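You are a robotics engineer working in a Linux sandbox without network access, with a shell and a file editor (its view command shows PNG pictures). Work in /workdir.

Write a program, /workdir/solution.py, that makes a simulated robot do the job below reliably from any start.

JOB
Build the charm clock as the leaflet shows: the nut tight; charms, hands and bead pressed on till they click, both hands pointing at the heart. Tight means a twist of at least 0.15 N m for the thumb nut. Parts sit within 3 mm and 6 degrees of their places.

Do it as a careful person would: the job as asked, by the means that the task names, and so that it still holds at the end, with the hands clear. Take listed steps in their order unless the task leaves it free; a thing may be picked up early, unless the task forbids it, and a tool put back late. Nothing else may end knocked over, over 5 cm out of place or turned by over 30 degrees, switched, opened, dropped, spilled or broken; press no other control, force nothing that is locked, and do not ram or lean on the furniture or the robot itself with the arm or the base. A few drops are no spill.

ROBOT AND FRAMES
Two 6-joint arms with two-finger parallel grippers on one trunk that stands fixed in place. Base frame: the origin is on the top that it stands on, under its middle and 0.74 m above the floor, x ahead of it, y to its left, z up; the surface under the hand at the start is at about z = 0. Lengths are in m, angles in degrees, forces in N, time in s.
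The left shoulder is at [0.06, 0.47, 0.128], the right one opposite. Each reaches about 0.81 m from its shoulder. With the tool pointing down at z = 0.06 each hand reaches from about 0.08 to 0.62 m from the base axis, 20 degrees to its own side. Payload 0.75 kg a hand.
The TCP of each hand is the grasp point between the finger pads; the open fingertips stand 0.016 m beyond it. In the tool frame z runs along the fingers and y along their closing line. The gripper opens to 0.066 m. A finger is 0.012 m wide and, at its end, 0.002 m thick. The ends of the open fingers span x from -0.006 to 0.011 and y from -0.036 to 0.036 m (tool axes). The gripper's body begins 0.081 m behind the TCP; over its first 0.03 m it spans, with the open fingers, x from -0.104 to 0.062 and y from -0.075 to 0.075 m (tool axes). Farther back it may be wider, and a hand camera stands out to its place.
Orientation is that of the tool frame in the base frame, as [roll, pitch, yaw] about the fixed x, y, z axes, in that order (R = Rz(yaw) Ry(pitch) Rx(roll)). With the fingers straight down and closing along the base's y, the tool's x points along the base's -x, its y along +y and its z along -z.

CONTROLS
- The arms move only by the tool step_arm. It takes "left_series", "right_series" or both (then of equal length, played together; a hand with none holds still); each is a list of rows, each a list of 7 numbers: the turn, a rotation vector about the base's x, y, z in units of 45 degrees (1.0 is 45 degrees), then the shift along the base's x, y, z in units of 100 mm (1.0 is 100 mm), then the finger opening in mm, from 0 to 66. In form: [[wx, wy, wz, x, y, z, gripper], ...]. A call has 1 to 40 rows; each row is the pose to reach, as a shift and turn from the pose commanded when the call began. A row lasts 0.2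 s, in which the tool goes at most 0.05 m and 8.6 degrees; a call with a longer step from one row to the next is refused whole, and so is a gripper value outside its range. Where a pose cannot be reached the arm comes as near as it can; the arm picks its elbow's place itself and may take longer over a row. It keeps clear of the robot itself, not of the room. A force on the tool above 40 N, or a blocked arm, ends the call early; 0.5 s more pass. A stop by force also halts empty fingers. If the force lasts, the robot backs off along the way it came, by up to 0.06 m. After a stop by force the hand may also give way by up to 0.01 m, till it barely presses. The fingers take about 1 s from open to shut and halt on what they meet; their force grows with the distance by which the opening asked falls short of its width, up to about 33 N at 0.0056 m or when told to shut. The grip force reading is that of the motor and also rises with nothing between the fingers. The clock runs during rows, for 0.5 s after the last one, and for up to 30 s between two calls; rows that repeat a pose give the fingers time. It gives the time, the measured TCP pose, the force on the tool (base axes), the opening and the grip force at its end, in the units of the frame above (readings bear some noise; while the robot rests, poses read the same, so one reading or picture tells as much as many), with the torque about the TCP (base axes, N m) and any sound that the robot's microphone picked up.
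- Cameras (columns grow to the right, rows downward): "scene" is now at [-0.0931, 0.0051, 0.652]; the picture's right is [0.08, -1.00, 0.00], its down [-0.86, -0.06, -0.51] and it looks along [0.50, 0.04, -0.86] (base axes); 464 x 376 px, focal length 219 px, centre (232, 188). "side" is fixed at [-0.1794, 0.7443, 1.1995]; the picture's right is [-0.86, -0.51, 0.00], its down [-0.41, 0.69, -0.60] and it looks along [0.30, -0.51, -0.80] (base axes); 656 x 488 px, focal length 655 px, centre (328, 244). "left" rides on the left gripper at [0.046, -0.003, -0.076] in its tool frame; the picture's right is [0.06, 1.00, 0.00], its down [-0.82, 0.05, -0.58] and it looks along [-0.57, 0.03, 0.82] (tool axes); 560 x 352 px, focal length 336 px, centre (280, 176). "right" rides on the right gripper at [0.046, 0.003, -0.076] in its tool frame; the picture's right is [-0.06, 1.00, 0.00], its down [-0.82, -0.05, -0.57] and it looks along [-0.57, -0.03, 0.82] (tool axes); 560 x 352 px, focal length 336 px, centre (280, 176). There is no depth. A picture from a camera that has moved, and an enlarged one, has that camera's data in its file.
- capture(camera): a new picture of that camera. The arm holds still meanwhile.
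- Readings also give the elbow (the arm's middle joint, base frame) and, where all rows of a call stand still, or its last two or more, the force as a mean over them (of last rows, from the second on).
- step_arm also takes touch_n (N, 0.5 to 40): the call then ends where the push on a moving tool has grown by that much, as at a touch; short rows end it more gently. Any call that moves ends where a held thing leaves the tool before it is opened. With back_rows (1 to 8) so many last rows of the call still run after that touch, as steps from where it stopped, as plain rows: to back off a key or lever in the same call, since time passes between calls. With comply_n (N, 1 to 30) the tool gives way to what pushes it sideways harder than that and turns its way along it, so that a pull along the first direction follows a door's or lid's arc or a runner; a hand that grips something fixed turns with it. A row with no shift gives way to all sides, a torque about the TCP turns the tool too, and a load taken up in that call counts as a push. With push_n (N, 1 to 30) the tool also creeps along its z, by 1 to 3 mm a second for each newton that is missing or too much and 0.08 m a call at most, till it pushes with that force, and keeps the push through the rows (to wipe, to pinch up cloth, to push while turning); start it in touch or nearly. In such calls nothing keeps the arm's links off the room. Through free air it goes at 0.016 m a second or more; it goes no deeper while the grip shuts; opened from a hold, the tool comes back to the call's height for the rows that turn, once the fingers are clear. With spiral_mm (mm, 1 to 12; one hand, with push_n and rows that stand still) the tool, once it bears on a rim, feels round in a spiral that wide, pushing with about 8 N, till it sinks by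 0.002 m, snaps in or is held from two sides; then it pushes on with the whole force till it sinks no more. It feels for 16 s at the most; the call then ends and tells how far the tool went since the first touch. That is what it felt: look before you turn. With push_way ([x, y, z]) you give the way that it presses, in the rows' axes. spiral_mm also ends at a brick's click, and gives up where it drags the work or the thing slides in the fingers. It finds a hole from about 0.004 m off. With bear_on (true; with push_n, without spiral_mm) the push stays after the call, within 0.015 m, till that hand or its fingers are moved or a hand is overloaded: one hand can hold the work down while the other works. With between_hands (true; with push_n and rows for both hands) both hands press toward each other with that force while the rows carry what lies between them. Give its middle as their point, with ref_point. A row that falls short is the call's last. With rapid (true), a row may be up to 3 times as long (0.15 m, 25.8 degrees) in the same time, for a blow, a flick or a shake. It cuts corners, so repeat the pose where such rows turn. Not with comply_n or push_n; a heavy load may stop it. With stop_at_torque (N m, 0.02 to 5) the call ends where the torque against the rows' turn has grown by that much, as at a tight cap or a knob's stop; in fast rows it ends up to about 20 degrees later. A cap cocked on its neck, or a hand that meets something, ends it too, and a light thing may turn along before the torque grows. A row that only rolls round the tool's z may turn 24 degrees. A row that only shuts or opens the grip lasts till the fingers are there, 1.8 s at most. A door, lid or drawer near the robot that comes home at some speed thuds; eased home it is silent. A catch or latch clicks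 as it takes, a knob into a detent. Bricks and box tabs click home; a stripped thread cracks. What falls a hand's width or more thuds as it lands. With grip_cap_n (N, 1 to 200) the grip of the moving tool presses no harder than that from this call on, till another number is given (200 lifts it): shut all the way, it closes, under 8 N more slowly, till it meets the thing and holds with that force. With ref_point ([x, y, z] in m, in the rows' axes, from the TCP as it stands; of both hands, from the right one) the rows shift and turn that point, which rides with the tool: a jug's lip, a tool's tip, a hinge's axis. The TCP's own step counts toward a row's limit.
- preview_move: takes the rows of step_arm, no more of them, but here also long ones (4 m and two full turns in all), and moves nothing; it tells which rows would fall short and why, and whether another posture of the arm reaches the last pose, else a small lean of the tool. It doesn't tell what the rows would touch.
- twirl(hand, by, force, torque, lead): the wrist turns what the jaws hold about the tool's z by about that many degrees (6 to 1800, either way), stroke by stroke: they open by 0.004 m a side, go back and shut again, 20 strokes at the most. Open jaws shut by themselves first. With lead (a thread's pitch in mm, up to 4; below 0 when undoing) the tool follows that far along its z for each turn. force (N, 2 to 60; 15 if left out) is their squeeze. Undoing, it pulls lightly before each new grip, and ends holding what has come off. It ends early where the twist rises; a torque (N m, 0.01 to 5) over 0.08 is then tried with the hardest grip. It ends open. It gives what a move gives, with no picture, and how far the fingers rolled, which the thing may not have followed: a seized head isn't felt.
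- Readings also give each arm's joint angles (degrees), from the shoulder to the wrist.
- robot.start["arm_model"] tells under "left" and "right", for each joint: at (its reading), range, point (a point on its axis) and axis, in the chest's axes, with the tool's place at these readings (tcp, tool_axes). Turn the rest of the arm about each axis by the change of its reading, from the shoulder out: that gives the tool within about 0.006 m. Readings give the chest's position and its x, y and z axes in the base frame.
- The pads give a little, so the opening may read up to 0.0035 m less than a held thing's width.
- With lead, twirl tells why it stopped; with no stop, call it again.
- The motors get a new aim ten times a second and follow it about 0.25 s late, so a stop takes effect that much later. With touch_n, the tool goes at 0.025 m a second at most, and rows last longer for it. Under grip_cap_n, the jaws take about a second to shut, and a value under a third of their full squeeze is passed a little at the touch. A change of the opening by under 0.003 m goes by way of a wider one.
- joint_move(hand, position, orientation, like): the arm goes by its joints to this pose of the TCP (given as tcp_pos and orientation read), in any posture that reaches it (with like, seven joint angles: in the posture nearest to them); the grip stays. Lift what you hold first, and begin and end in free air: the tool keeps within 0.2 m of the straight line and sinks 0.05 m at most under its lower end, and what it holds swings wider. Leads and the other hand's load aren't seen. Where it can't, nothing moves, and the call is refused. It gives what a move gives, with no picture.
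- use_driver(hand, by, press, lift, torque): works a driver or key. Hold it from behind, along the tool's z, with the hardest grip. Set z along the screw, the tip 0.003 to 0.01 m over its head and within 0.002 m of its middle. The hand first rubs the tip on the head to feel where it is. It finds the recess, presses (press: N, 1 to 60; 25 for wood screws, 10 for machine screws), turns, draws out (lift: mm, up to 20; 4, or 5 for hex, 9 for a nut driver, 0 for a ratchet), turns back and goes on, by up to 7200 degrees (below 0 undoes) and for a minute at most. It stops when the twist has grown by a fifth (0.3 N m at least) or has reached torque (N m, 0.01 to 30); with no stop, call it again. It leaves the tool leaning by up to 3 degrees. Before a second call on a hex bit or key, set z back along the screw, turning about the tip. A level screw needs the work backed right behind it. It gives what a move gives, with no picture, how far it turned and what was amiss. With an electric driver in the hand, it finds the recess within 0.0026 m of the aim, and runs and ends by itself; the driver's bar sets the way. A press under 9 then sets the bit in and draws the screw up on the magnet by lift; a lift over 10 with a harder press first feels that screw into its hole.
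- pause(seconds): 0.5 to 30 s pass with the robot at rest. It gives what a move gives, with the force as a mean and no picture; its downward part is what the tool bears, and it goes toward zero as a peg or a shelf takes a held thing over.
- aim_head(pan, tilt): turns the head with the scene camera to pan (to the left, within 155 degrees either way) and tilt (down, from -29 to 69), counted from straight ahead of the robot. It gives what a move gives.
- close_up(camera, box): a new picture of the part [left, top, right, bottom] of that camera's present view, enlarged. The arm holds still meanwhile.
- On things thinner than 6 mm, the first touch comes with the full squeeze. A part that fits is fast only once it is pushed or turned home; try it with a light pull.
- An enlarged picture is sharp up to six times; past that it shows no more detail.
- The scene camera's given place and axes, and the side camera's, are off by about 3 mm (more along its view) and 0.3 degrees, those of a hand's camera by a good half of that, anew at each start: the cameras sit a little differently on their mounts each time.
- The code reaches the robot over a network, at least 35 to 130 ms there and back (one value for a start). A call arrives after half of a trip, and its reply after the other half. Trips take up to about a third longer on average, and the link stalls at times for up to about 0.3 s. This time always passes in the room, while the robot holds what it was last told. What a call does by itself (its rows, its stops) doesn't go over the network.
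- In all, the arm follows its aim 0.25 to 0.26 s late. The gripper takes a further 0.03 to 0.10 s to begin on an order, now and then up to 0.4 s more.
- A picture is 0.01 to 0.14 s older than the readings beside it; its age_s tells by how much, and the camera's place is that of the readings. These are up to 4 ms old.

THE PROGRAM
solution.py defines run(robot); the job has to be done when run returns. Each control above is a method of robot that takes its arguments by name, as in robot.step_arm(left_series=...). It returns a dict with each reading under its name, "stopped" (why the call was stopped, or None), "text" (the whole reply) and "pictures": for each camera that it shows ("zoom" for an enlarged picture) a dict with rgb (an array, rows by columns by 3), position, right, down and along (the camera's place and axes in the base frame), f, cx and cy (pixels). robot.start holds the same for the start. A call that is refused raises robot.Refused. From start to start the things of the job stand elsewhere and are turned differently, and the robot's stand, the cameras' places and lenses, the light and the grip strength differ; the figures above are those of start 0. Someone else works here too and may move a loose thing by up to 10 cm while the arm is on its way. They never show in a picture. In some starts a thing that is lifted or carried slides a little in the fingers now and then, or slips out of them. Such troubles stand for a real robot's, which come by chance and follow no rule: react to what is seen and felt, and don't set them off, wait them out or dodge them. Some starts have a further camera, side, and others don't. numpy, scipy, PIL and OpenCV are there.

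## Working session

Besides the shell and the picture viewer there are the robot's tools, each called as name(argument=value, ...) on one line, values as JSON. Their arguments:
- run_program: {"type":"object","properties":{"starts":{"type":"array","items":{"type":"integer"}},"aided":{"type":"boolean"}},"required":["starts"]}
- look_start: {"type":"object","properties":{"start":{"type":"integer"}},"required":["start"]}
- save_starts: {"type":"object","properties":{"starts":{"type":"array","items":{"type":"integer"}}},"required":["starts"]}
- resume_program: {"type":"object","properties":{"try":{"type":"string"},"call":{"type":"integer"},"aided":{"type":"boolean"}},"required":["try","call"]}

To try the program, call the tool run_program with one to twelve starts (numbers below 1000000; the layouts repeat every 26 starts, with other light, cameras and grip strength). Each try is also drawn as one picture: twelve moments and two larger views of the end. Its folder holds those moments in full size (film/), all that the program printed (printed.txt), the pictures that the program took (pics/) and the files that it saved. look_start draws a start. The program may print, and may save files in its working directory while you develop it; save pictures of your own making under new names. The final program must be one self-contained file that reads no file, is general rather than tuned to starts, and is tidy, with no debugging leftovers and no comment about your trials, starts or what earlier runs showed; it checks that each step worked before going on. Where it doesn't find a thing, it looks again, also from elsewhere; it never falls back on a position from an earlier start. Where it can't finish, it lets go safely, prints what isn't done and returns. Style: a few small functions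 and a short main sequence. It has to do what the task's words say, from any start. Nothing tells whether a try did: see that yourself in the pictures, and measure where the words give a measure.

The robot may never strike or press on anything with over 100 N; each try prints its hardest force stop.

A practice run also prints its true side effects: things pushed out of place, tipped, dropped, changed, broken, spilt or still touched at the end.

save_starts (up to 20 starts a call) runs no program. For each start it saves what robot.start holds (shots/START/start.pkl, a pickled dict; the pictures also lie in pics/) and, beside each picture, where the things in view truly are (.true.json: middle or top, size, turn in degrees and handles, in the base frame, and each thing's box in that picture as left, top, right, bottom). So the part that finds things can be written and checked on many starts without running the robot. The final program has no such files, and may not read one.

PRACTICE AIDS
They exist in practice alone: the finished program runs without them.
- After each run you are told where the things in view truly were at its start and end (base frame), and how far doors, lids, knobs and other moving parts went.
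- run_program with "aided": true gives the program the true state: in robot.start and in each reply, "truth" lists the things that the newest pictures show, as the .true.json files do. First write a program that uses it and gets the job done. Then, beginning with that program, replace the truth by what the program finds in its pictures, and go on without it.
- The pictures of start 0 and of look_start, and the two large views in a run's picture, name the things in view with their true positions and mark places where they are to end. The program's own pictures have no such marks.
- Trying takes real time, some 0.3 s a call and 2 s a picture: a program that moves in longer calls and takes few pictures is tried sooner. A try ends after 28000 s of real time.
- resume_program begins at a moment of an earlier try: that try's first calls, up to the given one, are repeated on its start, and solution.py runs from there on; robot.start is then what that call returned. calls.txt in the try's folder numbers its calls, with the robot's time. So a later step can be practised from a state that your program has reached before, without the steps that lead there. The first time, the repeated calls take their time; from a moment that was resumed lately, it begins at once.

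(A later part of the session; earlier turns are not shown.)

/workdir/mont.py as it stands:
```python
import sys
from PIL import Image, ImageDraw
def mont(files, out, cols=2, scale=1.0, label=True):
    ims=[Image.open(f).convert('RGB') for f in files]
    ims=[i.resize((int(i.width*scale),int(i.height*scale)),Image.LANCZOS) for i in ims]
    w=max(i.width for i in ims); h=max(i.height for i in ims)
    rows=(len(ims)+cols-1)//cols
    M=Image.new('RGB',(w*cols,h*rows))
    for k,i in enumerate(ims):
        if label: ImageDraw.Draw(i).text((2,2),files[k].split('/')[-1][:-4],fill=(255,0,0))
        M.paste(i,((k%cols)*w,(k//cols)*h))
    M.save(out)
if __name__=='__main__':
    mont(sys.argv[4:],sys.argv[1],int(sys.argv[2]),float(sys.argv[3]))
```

```bash
cd /workdir; cat src/a_geometry.py src/b_models.py src/c_vision.py; cat dev/sum.py
```

```text
"""Builds the charm clock: dial, thumb nut, twelve charms, two hands and the bead.

The head camera finds the parts roughly. The hand cameras then fit 3D models to
the outlines of the part and of the clock, and the arm corrects until they agree.
Lengths are in m and angles in degrees; poses are 4 x 4 matrices in the base frame.
"""
import collections
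import contextlib
import functools
from dataclasses import dataclass, replace

import cv2
import numpy as np
from scipy.spatial.transform import Rotation

MM = 0.001


class Trouble(Exception):
    """A step did not work."""


# ---------------------------------------------------------------- poses

def pose(rotation=np.eye(3), position=(0, 0, 0)):
    T = np.eye(4)
    T[:3, :3], T[:3, 3] = rotation, position
    return T


def turn(degrees):
    return Rotation.from_rotvec(degrees, degrees=True).as_matrix()


def turn_of(R):
    return Rotation.from_matrix(R).as_rotvec(degrees=True)


def level(x, y, z=0.0, yaw=0.0):
    return pose(turn([0, 0, yaw]), (x, y, z))


def nudged(T, shift=(0, 0, 0), degrees=(0, 0, 0)):
    """T shifted, and turned about its own origin, in the base axes."""
    return pose(turn(degrees) @ T[:3, :3], T[:3, 3] + shift)


def gap(goal, T):
    """The shift and turn that take T to goal."""
    return goal[:3, 3] - T[:3, 3], turn_of(goal[:3, :3] @ T[:3, :3].T)


def carry(T, points):
    return np.asarray(points) @ T[:3, :3].T + T[:3, 3]


def wrap(angle, period=360.0):
    return (angle + period / 2) % period - period / 2


def bearing(vector):
    return np.degrees(np.arctan2(vector[1], vector[0]))


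def polar(radius, angle):
    return np.stack([radius * np.cos(np.radians(angle)), radius * np.sin(np.radians(angle))], -1)


def yaw_of(T):
    return bearing(T[:2, 0])


def tilt_of(T):
    return np.degrees(np.arccos(np.clip(T[2, 2], -1, 1)))


def righting(T):
    """The smallest turn that sets T's z axis upright."""
    axis = np.cross(T[:3, 2], [0, 0, 1])
    return axis / max(norm(axis), 1e-9) * tilt_of(T)


inv, norm = np.linalg.inv, np.linalg.norm


# ---------------------------------------------------------------- shapes of the parts

class Solid:
    """A body spanned by rings of points, anticlockwise and from the bottom up."""

    def __init__(self, colour, rings, convex=True, spacing=1.0):
        self.colour, self.rings, self.convex = colour, rings, convex
        self.middle = rings.mean((0, 1))
        ahead = np.roll(rings, -1, 1)
        sides = np.cross(ahead[:-1] - rings[1:], ahead[1:] - rings[:-1])
        lid = np.cross(rings[:1], ahead[:1]).sum(1, keepdims=True) + 0 * rings[:1]
        faces = np.concatenate([-lid, sides, lid])
        faces /= norm(faces, axis=-1, keepdims=True)
        start, end, one, other = (np.concatenate(pair).reshape(-1, 3) for pair in (
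            (rings, rings[:-1]), (ahead, rings[1:]), (faces[:-1], faces[1:-1]), (faces[1:], np.roll(faces[1:-1], 1, 1))))
        counts = np.maximum(1, np.round(norm(end - start, axis=1) / (spacing * MM))).astype(int)
        edge = np.repeat(np.arange(len(counts)), counts)
        share = np.concatenate([(np.arange(n) + 0.5) / n for n in counts])[:, None]
        self.points = start[edge] + (end - start)[edge] * share
        self.along = ((end - start) / norm(end - start, axis=1, keepdims=True))[edge]
        self.faces = one[edge], other[edge]

    def rim(self, eye):
        """The points where the surface turns away from the eye, with their tangents and normals."""
        one, other = self.faces
        sight = eye - self.points
        keep = np.sum(one * sight, 1) * np.sum(other * sight, 1) < 0
        return self.points[keep], self.along[keep], (one + other)[keep]

    def at(self, T):
        return Solid(self.colour, carry(T, self.rings), self.convex)


def prism(colour, shape, levels, convex=True, spacing=1.0):
    """A flat shape (mm) drawn upward through levels of (height in mm, scale)."""
    return Solid(colour, np.array([np.c_[shape * s, np.full(len(shape), z)] for z, s in levels]) * MM, convex, spacing)


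def disc(radius, sides=32):
    return polar(radius, np.arange(sides) * 360 / sides)


def box(x0, x1, y0, y1):
    return np.array([[x0, y0], [x1, y0], [x1, y1], [x0, y1]], float)


def mirrored(half):
    """The shape whose upper half, from the +x axis round to the -x axis, is given."""
    half = np.array(half, float)
    return np.vstack([half, half[-2:0:-1] * [1, -1]])


def five_fold(angles, radii):
    """The shape with these radii from a tip (0 degrees) to the next valley (36 degrees)."""
    angles, radii = np.r_[angles, 72 - np.array(angles[-2:0:-1])], np.r_[radii, radii[-2:0:-1]]
    return np.vstack([polar(radii, angles + 72 * k) for k in range(5)])


def clock_hand(colour, length, root, tip):
    blade = np.vstack([[5, -root], [length - tip, 0] + polar(tip, np.arange(-90, 91, 30)), [5, root]])
    return [prism(colour, blade, [(0, 1), (2.3, 1)]), prism(colour, disc(8), [(0.3, 1), (9, 1)])]


def fingers(width):
    """The two finger wedges in the tool frame."""
    half = width / 2 / MM
    return [Solid("black", MM * np.array([
        np.c_[box(back, front, *sorted([side * (half + inner), side * (half + outer)])), np.full(4, z)]
        for back, front, inner, outer, z in ((-22.4, 20.4, 5.6, 27.1, -44), (-1.7, 8.3, 0, 1.7, 15.6))]))
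        for side in (1, -1)]


def knuckles(width):
    """The roots of the fingers, which fill the lower corners of a hand camera's view."""
    return [prism("", box(-25, 25, *sorted([side * (width / 2 / MM + 14), side * 90])), [(-50, 1), (-42, 1)], spacing=50)
            for side in (1, -1)]


def hour_place(hour, z):
    return level(*polar(74 * MM, -30 * hour), z)


# Each model has its origin at the bottom of its hole or axis, and its x toward twelve o'clock.
DOMED = [(0, 1), (8.8, 1), (10.1, 0.95), (12, 0.6)]
FLOWER = five_fold([0, 10, 20, 30, 36], [14.7, 14.35, 13.13, 10.88, 8.1])
STAR = five_fold([0, 12, 24, 36], [14.8, 11.1, 8.7, 8.0])
HEART = mirrored([[6.8, 0], [9.4, 2.1], [10.8, 4.4], [11.2, 6.6], [10.7, 9], [9.3, 11.1], [7.2, 12.5], [4.7, 13.1],
                  [2.1, 12.5], [-0.7, 10.8], [-5, 6.1], [-9.2, 1.6], [-11.3, 0]])
PIN = prism("brass", disc(2.93, 12), [(0, 1), (5, 1), (5.8, 0.73)], spacing=0.7)
PEGS = [PIN.at(hour_place(hour, 6 * MM)) for hour in range(12)]
SHELL = prism("teal", disc(99.85, 96), [(0.4, 1), (23.6, 1)], spacing=3)
SPINDLE = [prism("", disc(r, 12), [(low, 1), (high, 1)]) for r, low, high in ((4, 24, 49), (3, 49, 58), (2, 58, 74))]
MOVEMENT = prism("black", polar(37.9, np.add.outer([45, 135, 225, 315], [-2, 2]).ravel()), [(6.4, 1), (21.6, 1)], spacing=2)
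NOTCH_PIN = prism("brass", disc(3.4, 12) + [95.1, 0], [(24, 1), (32, 1)], spacing=0.4)
LEAN = np.tan(np.radians(30))
LEAFLET = Solid("", np.array([np.c_[box(z * LEAN, z * LEAN + 0.004, -0.215, 0.215), np.full(4, z)] for z in (0, 0.27)]), spacing=50)
MODELS = {
    "case": [SHELL, MOVEMENT, NOTCH_PIN, *SPINDLE],
    "dial": [prism("white", disc(100, 96), [(0, 1), (6, 1)], spacing=3), prism("", disc(18), [(6, 1), (16, 1)]), *PEGS],
    "nut": [prism("brass", disc(11.6), [(0, 1), (8, 1), (9, 0.94)])],
    "heart": [prism("red", HEART, DOMED, convex=False, spacing=0.8)],
    "star": [prism("yellow", STAR, DOMED, convex=False, spacing=0.8)],
    "blue flower": [prism("blue", FLOWER, DOMED, convex=False, spacing=0.8)],
    "pink flower": [prism("pink", FLOWER, DOMED, convex=False, spacing=0.8)],
    "hour hand": clock_hand("black", 46, 2.7, 5.5),
    "minute hand": clock_hand("orange", 70, 2.5, 3.9),
    "bead": [prism("green", disc(8), [(0, 1), (9.4, 1), (12, 0.8)], spacing=0.7)],
}


# ---------------------------------------------------------------- fitting models to pictures

# How much a pixel looks like each colour, from its shares of red, green and blue
# and its brightness. Each rises by about 1 from the surroundings to the thing.
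LIKENESS = {
    "blue": lambda r, g, b, v: (b - np.maximum(r, g)) / 0.14,
    "pink": lambda r, g, b, v: np.minimum(r - g, 2.5 * (b - g)) / 0.14,
    "red": lambda r, g, b, v: (r - np.maximum(g, b)) / 0.22,
    "yellow": lambda r, g, b, v: np.minimum(2 * g - r - b, r - b) / 0.16,
    "brass": lambda r, g, b, v: (np.minimum(r, g) - b) / 0.13,
    "orange": lambda r, g, b, v: (r - g) / 0.12,
    "green": lambda r, g, b, v: (g - np.maximum(r, b)) / 0.16,
    "teal": lambda r, g, b, v: (np.minimum(g, b) - r) / 0.14,
    "black": lambda r, g, b, v: -np.log(r * v + 0.05) / 0.6,
    "white": lambda r, g, b, v: np.log(np.minimum(np.minimum(r, g), b) * v + 0.05) / 0.3,
}


def likeness(rgb, colour):
    total = rgb.sum(-1) + 0.08
    return LIKENESS[colour](*np.moveaxis(rgb + 0.08 / 3, -1, 0) / total, total)


class View:
    """A picture and the pose of the camera that took it."""

    def __init__(self, picture, correction=np.eye(4), blockers=()):
        axes = np.stack([picture[k] for k in ("right", "down", "along")], 1)
        self.pose = correction @ pose(Rotation.from_matrix(axes).as_matrix(), picture["position"])
        self.rgb = cv2.GaussianBlur(picture["rgb"].astype(np.float32) / 255, (0, 0), 0.7)
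        self.f, self.centre = picture["f"], np.array([picture["cx"], picture["cy"]]) - 0.5
        self.size = np.array(self.rgb.shape[1::-1])
        self.blockers = list(blockers)
        self.maps, self.mask = {}, None

    def move(self, change):
        self.pose = change @ self.pose
        self.blockers = [(solid, change @ T) for solid, T in self.blockers]

    def local(self, points):
        return (np.asarray(points) - self.pose[:3, 3]) @ self.pose[:3, :3]

    def project(self, points):
        p = self.local(points)
        return self.centre + self.f * p[..., :2] / np.maximum(p[..., 2:], 0.005)

    def on_level(self, pixels, z):
        rays = (pixels - self.centre) / self.f @ self.pose[:3, :2].T + self.pose[:3, 2]
        return self.pose[:3, 3] + rays * (z - self.pose[2, 3]) / np.minimum(rays[..., 2:], -0.05)

    def shows(self, pixels, margin=0):
        return np.all((pixels >= margin) & (pixels <= self.size - 1 - margin), -1)

    def scale(self, point):
        """Pixels per metre at that point."""
        return self.f / max(self.local(point)[2], 0.03)

    def hidden(self):
        """255 where something stands in the way."""
        if self.mask is None:
            self.mask = np.zeros(self.size[::-1], np.uint8)
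            for solid, T in self.blockers:
                paint(self.mask, self, solid, T, 255, grow=3)
        return self.mask

    def likeness(self, colour):
        if colour not in self.maps:
            self.maps[colour] = likeness(self.rgb, colour).astype(np.float32)
        return self.maps[colour]


def sample(image, pixels):
    pixels = pixels.astype(np.float32)
    return cv2.remap(image, pixels[..., 0], pixels[..., 1], cv2.INTER_LINEAR, borderMode=cv2.BORDER_REPLICATE)


def paint(canvas, view, solid, T, value, grow=0):
    """Draws the solid's image."""
    rings = np.round(np.clip(view.project(carry(T, solid.rings)), -9000, 9000) * 16).astype(np.int32)
    if solid.convex:
        shapes = [cv2.convexHull(rings.reshape(-1, 2))]
    else:
        ahead = np.roll(rings, -1, 1)
        shapes = [*rings, *np.stack([rings[0], ahead[0], ahead[1], rings[1]], 1)]
    for shape in shapes:
        cv2.fillPoly(canvas, [shape], value, cv2.LINE_8, 4)
        if grow:
            cv2.polylines(canvas, [shape], True, value, 2 * grow, cv2.LINE_8, 4)


def outline(view, solids, T):
    """The visible outline: points of the model, their outward normals in the picture, and colours."""
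    eye = carry(inv(T), view.pose[:3, 3])
    solids = sorted(solids, key=lambda s: (round(s.rings[0, 0, 2], 4), -norm(s.middle - eye)))
    labels = np.zeros(view.size[::-1], np.uint8)
    for k, solid in enumerate(solids, 1):
        paint(labels, view, solid, T, k)
    labels |= view.hidden()
    colours = np.array([""] + [s.colour for s in solids] + [""] * (255 - len(solids)))
    found = [(np.zeros((0, 3)), np.zeros((0, 2)), colours[:0])]
    for k, solid in enumerate(solids, 1):
        if not solid.colour:
            continue
        points, along, outward = solid.rim(eye)
        pixels, ahead, out = (view.project(carry(T, points + 1e-4 * d)) for d in (0, along, outward))
        normals = (ahead - pixels)[:, ::-1] * [1, -1]
        normals *= np.sign(np.sum(normals * (out - pixels), 1))[:, None] / (norm(normals, axis=1)[:, None] + 1e-12)
        keep = view.shows(pixels, 5) & (view.local(carry(T, points))[:, 2] > 0.02)
        points, pixels, normals = points[keep], pixels[keep], normals[keep]
        inner, outer = (labels[tuple(np.round(pixels + d * normals).astype(int).T[::-1])] for d in (-1.5, 2.5))
        keep = (colours[inner] == solid.colour) & (outer < k) & (colours[outer] != solid.colour)
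        found.append((points[keep], normals[keep], colours[np.full(keep.sum(), k)]))
    return [np.concatenate(column) for column in zip(*found)]


def edge_offsets(view, pixels, normals, colours, reach):
    """How far along each normal the colour's edge lies (pixels), and how clear it is (0 to 1)."""
    step = max(0.5, reach / 16)
    ticks = np.arange(-reach, reach + step / 2, step)
    line = pixels[:, None] + normals[:, None] * ticks[:, None]
    out = normals[:, None]
    fall = np.zeros(line.shape[:2])
    for colour in set(colours):
        mine, span = colours == colour, max(2.5, 1.5 * step)
        image = view.likeness(colour)
        fall[mine] = sample(image, (line - span * out)[mine]) - sample(image, (line + span * out)[mine])
    clear = np.clip(fall * 1.6, 0, 1) * view.shows(line, 2)
    sharp = norm(sample(view.rgb, line - 1.2 * step * out) - sample(view.rgb, line + 1.2 * step * out), axis=-1)
    score = clear * (sharp + 0.01) * np.exp(-0.5 * (ticks / reach) ** 2)
    best, rows = np.clip(score.argmax(1), 1, len(ticks) - 2), np.arange(len(pixels))
    before, peak, after = (score[rows, best + i] for i in (-1, 0, 1))
    fine = np.clip(0.5 * (after - before) / np.maximum(2 * peak - before - after, 1e-9), -1, 1)
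    return ticks[best] + fine * step, clear[rows, best] * (peak >= np.maximum(before, after))


def slide(view, solids, T, reach):
    """Slides the model across the picture to where its outline matches best. Gives the pose and a score."""
    points, normals, colours = outline(view, solids, T)
    if len(points) < 10:
        return T, 0.0
    keep = slice(None, None, 1 + len(points) // 250)
    points, normals, colours = carry(T, points[keep]), normals[keep], colours[keep]
    scale = view.scale(points.mean(0))
    step = max(1.0, reach * scale / 10)
    ticks = np.arange(-int(reach * scale / step), int(reach * scale / step) + 1) * step
    shifts = np.stack(np.meshgrid(ticks, ticks), -1).reshape(-1, 1, 2)
    score = np.zeros(len(shifts))
    for colour in set(colours):
        mine = colours == colour
        pixels, out = view.project(points[mine]) + shifts, normals[mine] * max(2.0, step)
        fall = sample(view.likeness(colour), pixels - out) - sample(view.likeness(colour), pixels + out)
        score += np.clip(fall, -0.3, 1).sum(1) / len(points)
    best = np.argmax(score * (1 - 0.1 * (norm(shifts[:, 0], axis=1) / (reach * scale)) ** 2))
    return nudged(T, view.pose[:3, :2] @ shifts[best, 0] / scale), score[best]


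def fit(views, solids, T, reach, slack, prior=None):
    """Moves the model until its outline lies on the edges in the pictures.

    slack tells how far it may well be from prior: x, y, z and three turns.
    Gives the pose and the share of the outline that found its edge.
    """
    prior = T if prior is None else prior
    stiffness = np.diag(1 / np.square(slack))
    share = 0.0
    for stage in (1, 0.6, 0.35, 0.2, 0.1, 0.1):
        rows = []
        for view in views:
            points, normals, colours = outline(view, solids, T)
            if len(points) < 5:
                continue
            points = carry(T, points)
            pixels, scale = view.project(points), view.scale(points.mean(0))
            span = max(reach * stage * scale, 0.7 * MM * scale, 3.0)
            offsets, clear = edge_offsets(view, pixels, normals, colours, span)
            moves = [carry(nudged(T, x[:3], x[3:]) @ inv(T), points) for x in np.diag([1e-5] * 3 + [0.01] * 3)]
            slopes = np.sum((view.project(np.array(moves)) - pixels) * normals, -1).T / ([1e-5] * 3 + [0.01] * 3)
            noise = np.hypot(0.5, 0.15 * MM * scale) * np.sqrt(max(1, len(points) / 80))
            rows.append(np.c_[slopes, offsets, clear, np.full((len(points), 2), [max(span / 4, 0.8), noise])])
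        if not rows:
            return T, 0.0
        rows = np.vstack(rows)
        slopes, (offsets, clear, spread, noise) = rows[:, :6], rows[:, 6:].T
        x = np.zeros(6)
        for softness in (3, 2, 1, 1, 1):
            weights = clear / (1 + ((offsets - slopes @ x) / (spread * softness)) ** 2) ** 2 / noise ** 2
            x = np.linalg.solve(slopes.T * weights @ slopes + stiffness,
                                slopes.T * weights @ offsets + stiffness @ np.r_[gap(prior, T)])
        T = nudged(T, x[:3], x[3:])
        share = np.mean((clear > 0.3) & (np.abs(offsets - slopes @ x) < 1.8 * spread))
    return T, share


"""summary of runs: python3 dev/sum.py 027 028 ..."""
import sys,glob,re
for a in sys.argv[1:]:
  for d in sorted(glob.glob(f'/workdir/runs/{a}*')):
    try: L=open(d+'/out.txt').read().split('\n')
    except Exception: continue
    print('=====',d.split('/')[-1],'done',sum('] DONE' in l for l in L),'lowers',sum('lower from' in l for l in L),'relay/aside',sum('SET_DOWN' in l for l in L),L[-2][:60])
    seen=None
    for l in L:
        if re.search(r'EVENT|TILTED|SLID|Traceback|Error|!! (press_fit|seat_dial|fasten_nut|take_stock)|pin_shows False',l) or 'out of reach, ' in l and 0: print('  ',l[:170])
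```

run_program(starts=[130,131,133,135,136,140], aided=true)

```text
start 130: the program ran to its end; ended at 737 s after 718 calls; force stops 0; side effects: none; picture: runs/028_start130/film.png
truly, at the start (base frame, m): clock case middle [0.332, 0.007, 0.037], turned -88.0 degrees; clock dial middle [0.426, 0.399, 0.008], turned 109.0 degrees; thumb nut middle [0.11, 0.134, 0.005], turned 129.0 degrees; flower charm middle [0.274, -0.132, 0.006], turned -31.0 degrees; star charm middle [0.235, -0.249, 0.006], turned 113.0 degrees; flower charm middle [0.163, -0.308, 0.006], turned -154.0 degrees; heart charm middle [0.281, -0.312, 0.006], turned -57.0 degrees; flower charm middle [0.284, -0.19, 0.006], turned -45.0 degrees; flower charm middle [0.288, -0.255, 0.006], turned -20.0 degrees; star charm middle [0.364, -0.326, 0.006], turned 6.0 degrees; flower charm middle [0.29, -0.405, 0.006], turned 88.0 degrees; flower charm middle [0.344, -0.188, 0.006], turned -57.0 degrees; star charm middle [0.449, -0.269, 0.006], turned -176.0 degrees; flower charm middle [0.461, -0.342, 0.006], turned -176.0 degrees; flower charm middle [0.525, -0.309, 0.006], turned 111.0 degrees; hour hand middle [0.168, 0.091, 0.005], turned 10.0 degrees
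truly, at the end (base frame, m): clock case middle [0.322, 0.011, 0.037], turned -82.0 degrees; clock dial middle [0.322, 0.012, 0.032], turned -82.0 degrees; thumb nut middle [0.322, 0.011, 0.044], turned 149.0 degrees; flower charm middle [0.255, 0.04, 0.036], turned 8.0 degrees; star charm middle [0.248, 0.003, 0.036], turned 152.0 degrees; flower charm middle [0.367, -0.047, 0.036], turned -136.0 degrees; heart charm middle [0.396, 0.022, 0.036], turned -81.0 degrees; flower charm middle [0.278, 0.071, 0.036], turned 8.0 degrees; flower charm middle [0.295, -0.056, 0.036], turned 9.0 degrees; star charm middle [0.312, 0.087, 0.036], turned 80.0 degrees; flower charm middle [0.263, -0.033, 0.036], turned 153.0 degrees; flower charm middle [0.351, 0.08, 0.036], turned -63.0 degrees; star charm middle [0.331, -0.062, 0.036], turned -136.0 degrees; flower charm middle [0.39, -0.016, 0.036], turned -136.0 degrees; flower charm middle [0.38, 0.058, 0.036], turned 152.0 degrees; hour hand middle [0.341, 0.014, 0.055], turned -83.0 degrees
minute hand: the minute hand has turned between the fingers
minute hand: the minute hand is not where it was
minute hand: the minute hand did not click
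The clock is built.

start 131: the program ran to its end; ended at 542 s after 1587 calls; force stops 0; side effects: none; picture: runs/028_start131/film.png
truly, at the start (base frame, m): clock case middle [0.281, 0.035, 0.037], turned -165.0 degrees; clock dial middle [0.271, 0.45, 0.016], turned 83.0 degrees; thumb nut middle [0.43, 0.196, 0.005], turned -86.0 degrees; flower charm middle [0.111, -0.054, 0.006], turned -2.0 degrees; star charm middle [0.025, -0.099, 0.006], turned 94.0 degrees; flower charm middle [0.102, -0.197, 0.006], turned 143.0 degrees; heart charm middle [0.038, -0.345, 0.006], turned -75.0 degrees; flower charm middle [0.14, -0.131, 0.006], turned -173.0 degrees; flower charm middle [0.223, -0.24, 0.006], turned -90.0 degrees; star charm middle [0.376, -0.193, 0.006], turned -11.0 degrees; flower charm middle [0.208, -0.368, 0.006], turned -98.0 degrees; flower charm middle [0.26, -0.142, 0.006], turned 0.0 degrees; star charm middle [0.284, -0.189, 0.006], turned 6.0 degrees; flower charm middle [0.281, -0.262, 0.006], turned -6.0 degrees; flower charm middle [0.374, -0.313, 0.006], turned -98.0 degrees; hour hand middle [0.15, 0.278, 0.005], turned -19.0 degrees
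truly, at the end (base frame, m): clock case middle [0.279, 0.039, 0.037], turned -165.0 degrees; clock dial middle [0.279, 0.039, 0.032], turned -166.0 degrees; thumb nut middle [0.279, 0.039, 0.044], turned -125.0 degrees; flower charm middle [0.111, -0.054, 0.006], turned -2.0 degrees; star charm middle [0.025, -0.099, 0.006], turned 94.0 degrees; flower charm middle [0.102, -0.197, 0.006], turned 143.0 degrees; heart charm middle [0.038, -0.345, 0.006], turned -75.0 degrees; flower charm middle [0.14, -0.131, 0.006], turned -173.0 degrees; flower charm middle [0.223, -0.24, 0.006], turned -90.0 degrees; star charm middle [0.376, -0.193, 0.006], turned -11.0 degrees; flower charm middle [0.208, -0.368, 0.006], turned -98.0 degrees; flower charm middle [0.26, -0.142, 0.006], turned 0.0 degrees; star charm middle [0.284, -0.189, 0.006], turned 6.0 degrees; flower charm middle [0.281, -0.262, 0.006], turned -6.0 degrees; flower charm middle [0.374, -0.313, 0.006], turned -98.0 degrees; hour hand middle [0.15, 0.278, 0.005], turned -19.0 degrees
heart at 12: the heart is out of reach
heart at 12: the heart is out of reach
heart at 12: the heart is out of reach
heart at 12: the heart is not where it was
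heart at 12: the heart is out of reach
heart at 12: the heart is out of reach
heart at 12: the heart is not where it was
heart at 12: the heart is out of reach
Not done: heart at 12, star at 3, star at 6, star at 9, blue flower at 1, blue flower at 4, blue flower at 7, blue flower at 10, pink flower at 2, pink flower at 5, pink flower at 8, pink flower at 11, hour hand, minute hand, bead

start 133: the program ran to its end; ended at 816 s after 865 calls; force stops 0; side effects: none; picture: runs/028_start133/film.png
truly, at the start (base frame, m): clock case middle [0.205, -0.023, 0.037], turned -88.0 degrees; clock dial middle [0.343, 0.289, 0.02], turned 6.0 degrees; thumb nut middle [0.111, 0.172, 0.005], turned -151.0 degrees; flower charm middle [0.178, -0.199, 0.006], turned -17.0 degrees; star charm middle [0.18, -0.258, 0.006], turned -157.0 degrees; flower charm middle [0.099, -0.242, 0.006], turned 112.0 degrees; heart charm middle [0.171, -0.396, 0.006], turned 118.0 degrees; flower charm middle [0.254, -0.183, 0.006], turned 55.0 degrees; flower charm middle [0.261, -0.25, 0.006], turned -23.0 degrees; star charm middle [0.235, -0.31, 0.006], turned 84.0 degrees; flower charm middle [0.254, -0.368, 0.006], turned -180.0 degrees; flower charm middle [0.398, -0.172, 0.006], turned 125.0 degrees; star charm middle [0.316, -0.25, 0.006], turned 166.0 degrees; flower charm middle [0.396, -0.307, 0.006], turned -155.0 degrees; flower charm middle [0.298, -0.331, 0.006], turned -85.0 degrees; hour hand middle [0.17, 0.193, 0.005], turned -8.0 degrees
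truly, at the end (base frame, m): clock case middle [0.198, -0.019, 0.037], turned -84.0 degrees; clock dial middle [0.198, -0.018, 0.032], turned -84.0 degrees; thumb nut middle [0.198, -0.019, 0.044], turned -153.0 degrees; flower charm middle [0.132, 0.013, 0.036], turned 6.0 degrees; star charm middle [0.205, -0.092, 0.036], turned -138.0 degrees; flower charm middle [0.259, 0.026, 0.036], turned 78.0 degrees; heart charm middle [0.272, -0.01, 0.036], turned -83.0 degrees; flower charm middle [0.138, -0.06, 0.036], turned 78.0 degrees; flower charm middle [0.169, -0.085, 0.036], turned 6.0 degrees; star charm middle [0.191, 0.057, 0.036], turned 77.0 degrees; flower charm middle [0.241, -0.078, 0.036], turned -138.0 degrees; flower charm middle [0.265, -0.048, 0.036], turned 149.0 degrees; star charm middle [0.124, -0.026, 0.036], turned -139.0 degrees; flower charm middle [0.228, 0.049, 0.036], turned -138.0 degrees; flower charm middle [0.155, 0.042, 0.036], turned -66.0 degrees; hour hand middle [0.217, -0.017, 0.055], turned -85.0 degrees
star at 6: the star is not where it was
hour hand: the hour hand is not where it was
bead: the bead did not click
bead: the bead did not click
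The clock is built.

start 135: the program ran to its end; ended at 673 s after 752 calls; force stops 0; side effects: none; picture: runs/028_start135/film.png
truly, at the start (base frame, m): clock case middle [0.339, -0.013, 0.037], turned -91.0 degrees; clock dial middle [0.291, 0.347, 0.017], turned 84.0 degrees; thumb nut middle [0.177, 0.126, 0.005], turned -35.0 degrees; flower charm middle [0.27, -0.159, 0.006], turned -154.0 degrees; star charm middle [0.113, -0.16, 0.006], turned 12.0 degrees; flower charm middle [0.209, -0.247, 0.006], turned -119.0 degrees; heart charm middle [0.174, -0.427, 0.006], turned -174.0 degrees; flower charm middle [0.362, -0.191, 0.006], turned -136.0 degrees; flower charm middle [0.279, -0.262, 0.006], turned -65.0 degrees; star charm middle [0.331, -0.35, 0.006], turned -29.0 degrees; flower charm middle [0.277, -0.382, 0.006], turned 45.0 degrees; flower charm middle [0.436, -0.2, 0.006], turned 99.0 degrees; star charm middle [0.432, -0.258, 0.006], turned 168.0 degrees; flower charm middle [0.389, -0.337, 0.006], turned 51.0 degrees; flower charm middle [0.326, -0.46, 0.006], turned 131.0 degrees; hour hand middle [0.225, 0.252, 0.005], turned -30.0 degrees
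truly, at the end (base frame, m): clock case middle [0.331, -0.022, 0.037], turned -84.0 degrees; clock dial middle [0.331, -0.022, 0.032], turned -84.0 degrees; thumb nut middle [0.331, -0.022, 0.044], turned -16.0 degrees; flower charm middle [0.3, -0.09, 0.036], turned -138.0 degrees; star charm middle [0.259, -0.029, 0.036], turned 5.0 degrees; flower charm middle [0.391, 0.021, 0.036], turned -138.0 degrees; heart charm middle [0.405, -0.015, 0.036], turned -83.0 degrees; flower charm middle [0.27, -0.065, 0.036], turned -139.0 degrees; flower charm middle [0.264, 0.008, 0.036], turned -67.0 degrees; star charm middle [0.34, -0.095, 0.036], turned 6.0 degrees; flower charm middle [0.374, -0.081, 0.036], turned 78.0 degrees; flower charm middle [0.361, 0.046, 0.036], turned 150.0 degrees; star charm middle [0.323, 0.051, 0.036], turned -139.0 degrees; flower charm middle [0.399, -0.051, 0.036], turned 77.0 degrees; flower charm middle [0.287, 0.038, 0.036], turned -138.0 degrees; hour hand middle [0.35, -0.021, 0.055], turned -85.0 degrees
heart at 12: the heart is not where it was
The clock is built.

start 136: the program ran to its end; ended at 815 s after 926 calls; force stops 0; side effects: none; picture: runs/028_start136/film.png
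truly, at the start (base frame, m): clock case middle [0.343, -0.015, 0.037], turned -95.0 degrees; clock dial middle [0.435, 0.365, 0.02], turned 63.0 degrees; thumb nut middle [0.489, 0.101, 0.005], turned 152.0 degrees; flower charm middle [0.213, -0.274, 0.006], turned -39.0 degrees; star charm middle [0.124, -0.175, 0.006], turned -39.0 degrees; flower charm middle [0.152, -0.278, 0.006], turned 111.0 degrees; heart charm middle [0.188, -0.484, 0.006], turned -64.0 degrees; flower charm middle [0.267, -0.217, 0.006], turned 169.0 degrees; flower charm middle [0.36, -0.218, 0.006], turned 36.0 degrees; star charm middle [0.288, -0.283, 0.006], turned 24.0 degrees; flower charm middle [0.221, -0.412, 0.006], turned -148.0 degrees; flower charm middle [0.455, -0.229, 0.006], turned 112.0 degrees; star charm middle [0.35, -0.304, 0.006], turned -180.0 degrees; flower charm middle [0.339, -0.389, 0.006], turned -95.0 degrees; flower charm middle [0.404, -0.368, 0.006], turned -61.0 degrees; hour hand middle [0.194, 0.191, 0.005], turned 31.0 degrees
truly, at the end (base frame, m): clock case middle [0.34, -0.018, 0.037], turned -87.0 degrees; clock dial middle [0.339, -0.018, 0.032], turned -87.0 degrees; thumb nut middle [0.34, -0.018, 0.044], turned 118.0 degrees; flower charm middle [0.373, 0.047, 0.036], turned -69.0 degrees; star charm middle [0.344, -0.094, 0.036], turned -69.0 degrees; flower charm middle [0.402, 0.023, 0.036], turned 75.0 degrees; heart charm middle [0.413, -0.014, 0.036], turned -86.0 degrees; flower charm middle [0.379, -0.08, 0.036], turned 147.0 degrees; flower charm middle [0.274, 0.016, 0.036], turned 75.0 degrees; star charm middle [0.336, 0.057, 0.036], turned 75.0 degrees; flower charm middle [0.299, 0.043, 0.036], turned -68.0 degrees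; flower charm middle [0.306, -0.084, 0.036], turned 146.0 degrees; star charm middle [0.265, -0.023, 0.036], turned -141.0 degrees; flower charm middle [0.406, -0.052, 0.036], turned -69.0 degrees; flower charm middle [0.279, -0.059, 0.036], turned 4.0 degrees; hour hand middle [0.359, -0.017, 0.055], turned -86.0 degrees
nut: the fingers did not get around the nut
nut: the nut is not where it was
minute hand: the minute hand has turned between the fingers
minute hand: the minute hand did not click
The clock is built.

start 140: the program ran to its end; ended at 777 s after 714 calls; force stops 0; side effects: none; picture: runs/028_start140/film.png
truly, at the start (base frame, m): clock case middle [0.236, -0.007, 0.037], turned -16.0 degrees; clock dial middle [0.499, 0.275, 0.021], turned 55.0 degrees; thumb nut middle [0.407, 0.289, 0.005], turned -147.0 degrees; flower charm middle [0.303, -0.219, 0.006], turned 92.0 degrees; star charm middle [0.222, -0.263, 0.006], turned -75.0 degrees; flower charm middle [0.147, -0.327, 0.006], turned -118.0 degrees; heart charm middle [0.24, -0.346, 0.006], turned 77.0 degrees; flower charm middle [0.423, -0.108, 0.006], turned -76.0 degrees; flower charm middle [0.362, -0.196, 0.006], turned 142.0 degrees; star charm middle [0.381, -0.306, 0.006], turned 15.0 degrees; flower charm middle [0.345, -0.378, 0.006], turned 112.0 degrees; flower charm middle [0.52, -0.083, 0.006], turned 13.0 degrees; star charm middle [0.492, -0.213, 0.006], turned -109.0 degrees; flower charm middle [0.418, -0.244, 0.006], turned 102.0 degrees; flower charm middle [0.323, -0.285, 0.006], turned 80.0 degrees; hour hand middle [0.179, 0.176, 0.005], turned -23.0 degrees
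truly, at the end (base frame, m): clock case middle [0.229, -0.003, 0.037], turned -14.0 degrees; clock dial middle [0.229, -0.003, 0.032], turned -14.0 degrees; thumb nut middle [0.229, -0.003, 0.044], turned 144.0 degrees; flower charm middle [0.177, -0.055, 0.036], turned 148.0 degrees; star charm middle [0.301, -0.022, 0.036], turned -68.0 degrees; flower charm middle [0.209, 0.069, 0.036], turned 4.0 degrees; heart charm middle [0.247, 0.069, 0.036], turned -15.0 degrees; flower charm middle [0.3, 0.017, 0.036], turned -69.0 degrees; flower charm middle [0.281, -0.053, 0.036], turned 148.0 degrees; star charm middle [0.157, 0.017, 0.036], turned 77.0 degrees; flower charm middle [0.249, -0.073, 0.036], turned 148.0 degrees; flower charm middle [0.176, 0.049, 0.036], turned 4.0 degrees; star charm middle [0.211, -0.076, 0.036], turned -68.0 degrees; flower charm middle [0.279, 0.051, 0.036], turned 147.0 degrees; flower charm middle [0.157, -0.022, 0.036], turned 148.0 degrees; hour hand middle [0.234, 0.015, 0.055], turned -14.0 degrees
dial: the dial is not where it was
pink flower at 11: the fingers did not get around the pink flower
bead: the bead did not click
The clock is built.
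```

```bash
cd /workdir; python3 dev/sum.py 028 | awk '!s[substr($0,index($0,"]"))]++'; ls runs/028_start130 runs/028_start130/film
```

```text
===== 028_start130 done 17 lowers 22 relay/aside 2 [718|737s] END real 1356s
   [334|356s]  held blue flower [ 7.0 -1.2 16.6] d [ 2.9 -0.3 -0.7] [ 0.1 -0.2 -3.3] share 0.96 SLID
   [479|499s]  held pink flower [ 0.8  0.9 19.6] d [-3.9 -0.0  0.6] [-1.0 -0.3 -3.0] share 1.00 SLID
   [535|555s] !! press_fit the minute hand has turned between the fingers
   [570|592s] !! press_fit the minute hand is not where it was
   [597|617s]  held minute hand [ 5.6 -0.0 15.6] d [ 1.1  0.0 -1.4] [-1.4 11.2 -2.3] share 0.92 SLID
   [643|656s] !! press_fit the minute hand did not click
===== 028_start131 done 2 lowers 2 relay/aside 0 [1587|517s] END real 1334s
   [369|226s] !! press_fit the heart is out of reach
   [850|365s] !! press_fit the heart is not where it was
===== 028_start133 done 17 lowers 26 relay/aside 2 [865|816s] END real 1588s
   [289|259s]  held star [ 2.0 -2.0 19.8] d [-1.8 -0.6  1.8] [ 0.3  0.3 -0.2] share 0.91 SLID
   [309|274s] !! press_fit the star is not where it was
   [569|526s] !! press_fit the hour hand is not where it was
   [624|577s]  held minute hand [ 6.4  0.0 15.4] d [ 1.9  0.0 -3.8] [-0.6 14.8  1.1] share 0.96 SLID
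   [637|588s]  held minute hand [ 6.2 -0.0 15.5] d [-1.4 -0.1  2.1] [ 0.3 -0.2  0.5] share 0.95 SLID
   [716|660s] !! press_fit the bead did not click
===== 028_start135 done 17 lowers 19 relay/aside 1 [752|673s] END real 1288s
===== 028_start136 done 17 lowers 23 relay/aside 3 [926|815s] END real 1513s
   [98|84s] !! fasten_nut the fingers did not get around the nut
   [117|103s] !! fasten_nut the nut is not where it was
   [737|626s]  held hour hand [ 2.2 -0.2 20.5] d [-0.1 -0.2  1.2] [-0.9 -0.2  6.3] share 0.89 SLID
===== 028_start140 done 17 lowers 22 relay/aside 1 [714|776s] END real 1381s
   [14|12s] !! seat_dial the dial is not where it was
   [506|555s] !! press_fit the fingers did not get around the pink flower
   [651|705s]  held bead [ 1.8 -0.4 22.3] d [-2.4 -0.2  3.0] [-0.3 -0.2  0.0] share 1.00 SLID
runs/028_start130:
calls.txt
ck
film
film.png
log.pkl
out.txt
ov
pics
printed.txt
solution.py

runs/028_start130/film:
00_0s.png
01_33s.png
02_68s.png
03_117s.png
04_185s.png
05_233s.png
06_356s.png
07_467s.png
08_562s.png
09_598s.png
10_664s.png
11_737s.png
```

View /workdir/runs/028_start130/film.png

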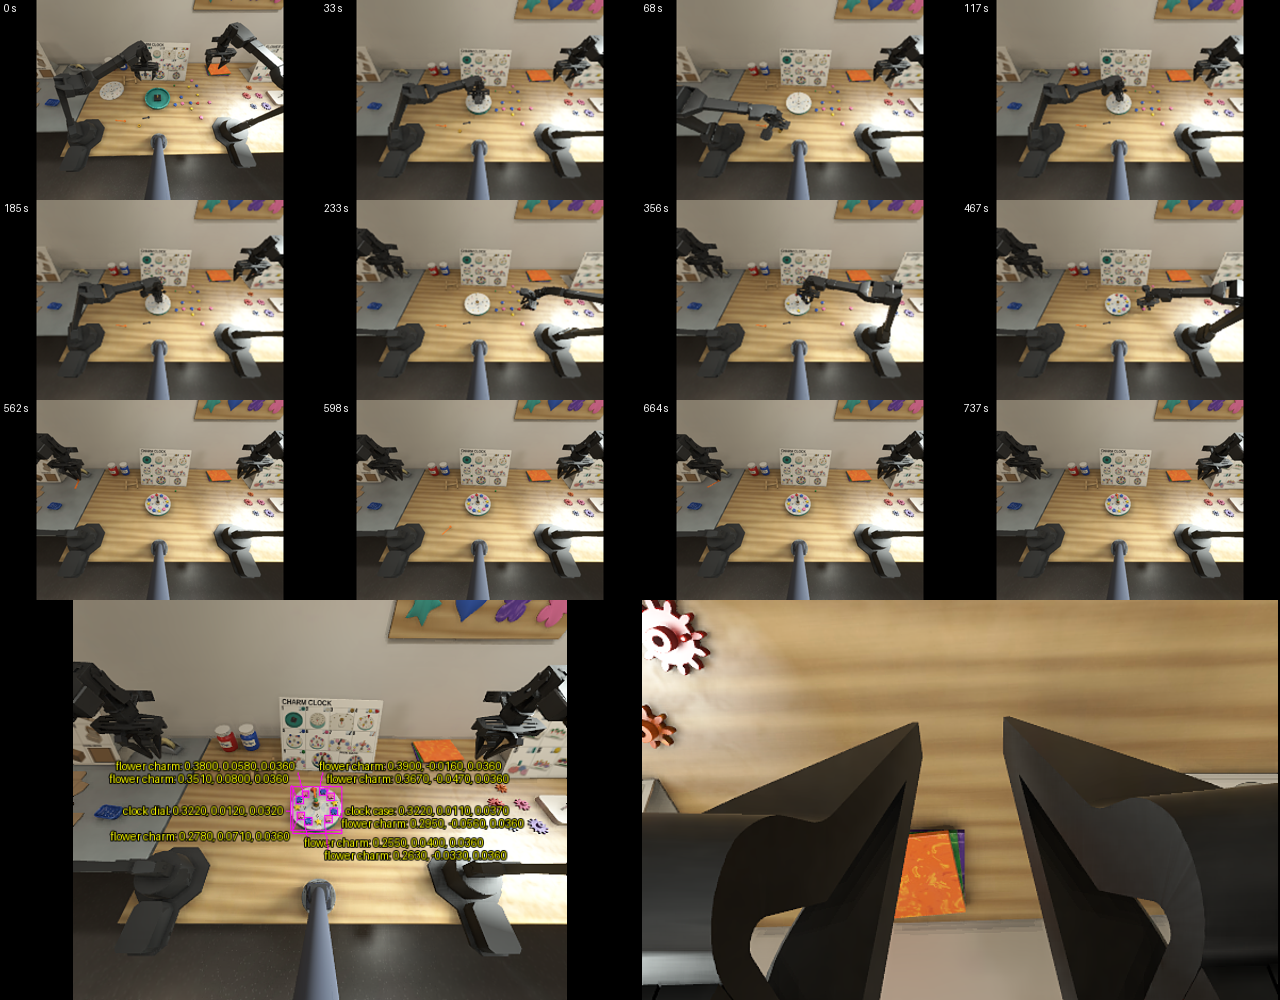

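```bash
cd /workdir; for s in 130 133 135 136 140; do ls runs/028_start$s/pics | grep png | tail -1; done; python3 mont.py /tmp/m.png 3 1.0 $(for s in 130 133 135 136 140; do echo runs/028_start$s/pics/$(ls runs/028_start$s/pics | grep png | sort -n | tail -1); done); sed -n '/STEP hour hand/,$p' runs/028_start130/out.txt | grep -v ' cmd' | grep -v preview | cut -c1-200
```

```text
767_zoom.png
915_zoom.png
799_zoom.png
976_zoom.png
763_zoom.png
[489|508s] STEP hour hand real 965s
[492|512s] PICK hour hand left cost 4.4 at [172.8  76.8   0.0] y99.6 t0.0 heading -80 tilt 0 spin 0
[494|516s]  sight hour hand [171.5  75.4   0.2] y98.8 t0.4 d [-1.3 -1.3  0.2] share 0.97
[497|518s]  sight hour hand [172.3  75.2   0.8] y98.9 t0.7 d [ 0.7 -0.3  0.6] share 1.00
[500|519s]  sight hour hand [172.4  75.6   1.0] y99.0 t1.1 d [0.1 0.4 0.2] share 0.98
[503|525s]  held hour hand [ 3.5  0.0 20.2] d [-0.8  0.0  0.7] [-0.0  0.3 -1.2] share 1.00 
[503|525s]  clock [322.4  13.7   1.5] y5.4 t0.0 d [ 2.5 -0.8 -3.9] lean [ 2.7 -0.7  0.0] share 0.98
[506|527s]  held hour hand [ 3.6  0.0 20.3] d [0.0 0.0 0.1] [ 0.0  0.3 -0.0] share 0.96 
[506|527s]  follow [321.9  14.5   1.4] y5.6 t0.0 d [-0.5  0.8 -0.1] share 0.96
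[506|527s]  lower from [ -0.7   0.9 -30.1] [0.1 0.3 0.2]
[516|536s]  lowered to [ 0.5 -0.3  0.0] [0.1 0.1 0.2] F8
[519|538s] DONE hour hand
[519|538s] STEP minute hand real 1016s
[521|538s] PICK minute hand left cost 4.4 at [150.2 245.9   0.0] y83.9 t0.0 heading -96 tilt 0 spin 0
[523|543s]  sight minute hand [144.8 241.5  -1.3] y83.6 t0.9 d [-5.3 -4.4 -1.3] share 0.97
[526|545s]  sight minute hand [145.9 241.3  -0.8] y83.6 t1.1 d [ 1.0 -0.2  0.5] share 0.96
[529|547s]  sight minute hand [146.0 241.8  -0.0] y83.8 t1.6 d [0.1 0.4 0.8] share 0.95
[532|552s]  held minute hand [ 3.8  0.0 17.1] d [0.0 0.0 0.1] [-0.3  0.1 -6.0] share 0.74 
[532|552s]  clock [321.6  13.6   1.6] y5.5 t0.0 d [-0.3 -0.9  0.2] lean [ 2.6 -0.7  0.0] share 0.98
[535|555s] !! see_held the minute hand has turned between the fingers
[535|555s] !! press_fit the minute hand has turned between the fingers
[535|555s] TAKE_STOCK clicks 13 done 15
[539|562s] find_clock [324.1  16.4   0.0] y7.9 t0.0 leaflet [540.0 -30.0   0.0] y-4.0 t0.0
[546|562s] survey {'bead': [[474, -140]]}
[546|562s] SET_DOWN minute hand [150.0 200.0   0.0] y120.0 t0.0
[547|571s]  lower from [ -1.2  -0.7 -27.7] [ 1.2  0.6 -0.4]
[556|578s]  lowered to [-1.1  0.2  1.7] [ 1.3  0.5 -0.5] F17
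[560|584s] STEP minute hand real 1100s
[562|584s] PICK minute hand left cost 5.0 at [151.4 199.4   0.0] y120.0 t0.0 heading -40 tilt -10 spin 0
[564|588s]  sight minute hand [140.7 206.8  -2.9] y117.9 t0.4 d [-10.7   7.4  -2.9] share 0.95
[567|590s]  sight minute hand [141.2 206.5  -1.5] y117.7 t0.3 d [ 0.5 -0.3  1.4] share 0.67
[570|592s] !! sight the minute hand is not where it was
[570|592s] !! pick_up the minute hand is not where it was
[570|592s] !! press_fit the minute hand is not where it was
[570|592s] TAKE_STOCK clicks 13 done 15
[574|596s] find_clock [324.1  16.4   0.0] y7.9 t0.0 leaflet [540.0 -30.0   0.0] y-4.0 t0.0
[574|596s] STEP minute hand real 1119s
[582|596s] survey {'minute hand': [[142, 208]], 'bead': [[474, -140]]}
[584|596s] PICK minute hand left cost 5.1 at [142.5 208.3   0.0] y136.4 t0.0 heading -24 tilt -10 spin 0
[586|604s]  sight minute hand [140.4 207.3  -2.5] y135.7 t0.6 d [-2.0 -1.0 -2.5] share 0.95
[589|606s]  sight minute hand [140.9 207.5  -1.7] y136.4 t0.5 d [0.5 0.1 0.7] share 0.96
[592|608s]  sight minute hand [140.8 207.4  -0.7] y136.6 t0.6 d [-0.2 -0.1  1.0] share 0.97
[595|614s]  held minute hand [ 4.5 -0.0 17.0] d [ 0.4 -0.0 -0.5] [-0.7  0.0 -5.0] share 0.81 
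[595|614s]  clock [322.5  13.6   3.2] y5.5 t0.0 d [-1.6 -2.7  3.2] lean [2.8 0.0 0.0] share 0.97
[597|617s]  held minute hand [ 5.6 -0.0 15.6] d [ 1.1  0.0 -1.4] [-1.4 11.2 -2.3] share 0.92 SLID
[597|617s]  follow [322.1  14.1   3.3] y5.6 t0.0 d [-0.5  0.4  0.1] share 0.96
[601|620s]  held minute hand [ 5.8  0.1 15.3] d [ 0.2  0.1 -0.4] [-0.0  0.0 -0.1] share 0.92 
[601|620s]  follow [322.8  12.9   5.2] y5.4 t0.0 d [ 0.7 -1.2  1.9] share 0.97
[601|620s]  lower from [  0.7  -0.7 -16.5] [ 0.4  0.6 -0.7]
[608|626s]  lowered to [-0.4 -0.8 -2.1] [ 0.5  0.3 -1.0] F14
[611|629s]  held minute hand [ 6.3  0.2 14.4] d [ 0.5  0.1 -0.9] [2.0 0.5 5.0] share 0.99 
[611|629s]  clock [322.5  14.5   5.2] y5.4 t0.0 d [-0.3  1.6  0.1] lean [3.1 0.6 0.0] share 0.98
[615|632s]  held minute hand [ 6.7  0.4 13.5] d [ 0.4  0.2 -0.8] [-0.2  0.5 -0.5] share 0.86 
[615|632s]  follow [322.8  13.8   5.1] y5.7 t0.0 d [ 0.3 -0.7 -0.1] share 0.95
[619|635s]  held minute hand [ 6.9  0.5 13.1] d [ 0.2  0.1 -0.4] [-0.1  0.3 -0.3] share 0.88 
[619|635s]  follow [322.9  13.8   5.2] y5.7 t0.0 d [ 0.0 -0.0  0.1] share 0.95
[619|635s]  lower from [  0.5   0.2 -19.2] [-1.2  0.3 -0.5]
[627|642s]  lowered to [ -2.4   3.5 -17.4] [ 1.0  1.1 -0.6] F18
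[630|645s]  held minute hand [ 6.8  0.3 13.5] d [-0.1 -0.2  0.4] [0.5 0.4 0.8] share 1.00 
[630|645s]  clock [322.5  13.8   5.2] y5.6 t0.0 d [-0.4  0.0 -0.0] lean [3.1 0.6 0.0] share 0.98
[634|648s]  held minute hand [ 6.6 -0.1 13.6] d [-0.1 -0.5  0.1] [0.2 0.3 0.8] share 0.89 
[634|648s]  follow [323.1  13.4   5.1] y5.7 t0.0 d [ 0.6 -0.4 -0.2] share 0.95
[634|648s]  lower from [  1.3  -0.7 -20.1] [-0.1  0.3  1.3]
[641|654s]  lowered to [ -3.9   1.4 -17.0] [1.9 0.8 0.8] F21
[643|656s] !! press_fit the minute hand did not click
[643|656s] TAKE_STOCK clicks 13 done 15
[646|662s] find_clock [324.1  16.3   0.0] y7.9 t0.0 leaflet [540.0 -30.0   0.0] y-4.0 t0.0
[653|662s] survey {'bead': [[474, -140]]}
[653|662s] SET_DOWN minute hand [150.0 200.0   0.0] y90.0 t0.0
[654|671s]  lower from [ -1.3  -1.2 -25.0] [ 0.4  0.0 -0.2]
[661|676s]  lowered to [-0.5  1.7 -4.1] [1.1 0.4 0.2] F16
[665|683s] STEP minute hand real 1266s
[667|683s] PICK minute hand left cost 4.9 at [150.6 198.0   0.0] y90.0 t0.0 heading -70 tilt 0 spin 0
[669|686s]  sight minute hand [146.8 197.8  -1.2] y83.7 t0.5 d [-3.8 -0.2 -1.2] share 0.93
[672|688s]  sight minute hand [147.1 198.1   0.5] y83.8 t0.9 d [0.4 0.3 1.7] share 0.95
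[675|690s]  sight minute hand [147.5 197.9   0.7] y84.0 t1.3 d [ 0.4 -0.2  0.2] share 0.91
[678|695s]  held minute hand [ 2.9  0.1 17.6] d [-1.0  0.1 -0.3] [0.1 0.2 3.3] share 0.77 
[678|695s]  clock [322.1  13.7   2.1] y5.5 t0.0 d [-2.0 -2.6  2.1] lean [ 2.7 -0.6  0.0] share 0.94
[682|698s]  held minute hand [ 3.0  0.1 17.5] d [ 0.1  0.0 -0.2] [-0.0  0.0  0.2] share 0.76 
[682|698s]  follow [321.9  14.3   1.6] y5.7 t0.0 d [-0.2  0.6 -0.4] share 0.93
[682|698s]  lower from [ -0.0   0.6 -19.4] [-0.0 -0.2  0.8]
[689|704s]  lowered to [ 0.2 -0.0 -1.2] [-0.1 -0.2  0.5] F10
[692|708s] DONE minute hand
[692|708s] STEP bead real 1306s
[695|713s] PICK bead right cost 3.9 at [ 474.0 -139.9    0.0] y3.5 t0.0 heading 63 tilt -10 spin 15
[697|717s]  sight bead [ 469.5 -138.9   -2.2] y3.5 t0.8 d [-4.5  1.0 -2.2] share 0.97
[699|718s]  sight bead [ 469.9 -139.6   -0.7] y3.5 t1.1 d [ 0.4 -0.7  1.5] share 1.00
[702|720s]  sight bead [ 469.2 -139.3   -0.0] y3.5 t1.3 d [-0.7  0.2  0.6] share 0.94
[705|724s]  held bead [ 6.1 -0.0 19.3] d [ 1.7 -0.0 -0.7] [ 0.1 -0.0 -0.0] share 1.00 
[705|724s]  clock [319.0  14.1   4.8] y7.8 t0.0 d [-2.9 -0.2  3.2] lean [-2.4  1.4  0.0] share 0.93
[708|727s]  held bead [ 6.0 -0.1 19.3] d [-0.1 -0.0  0.1] [ 0.0 -0.0 -0.0] share 1.00 
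[708|727s]  follow [318.6  14.2   4.4] y7.7 t0.0 d [-0.4  0.1 -0.4] share 0.90
[708|727s]  lower from [  0.4   0.2 -11.1] [-0.2  0.4  0.1]
[713|732s]  lowered to [-0.7 -1.1 -0.2] [-0.8  0.6 -0.1] F3
[715|734s] DONE bead
[715|734s] TAKE_STOCK clicks 15 done 17
[718|737s] find_clock [323.9  16.1   0.0] y7.9 t0.0 leaflet [540.0 -30.0   0.0] y-4.0 t0.0
[718|737s] END real 1356s
```

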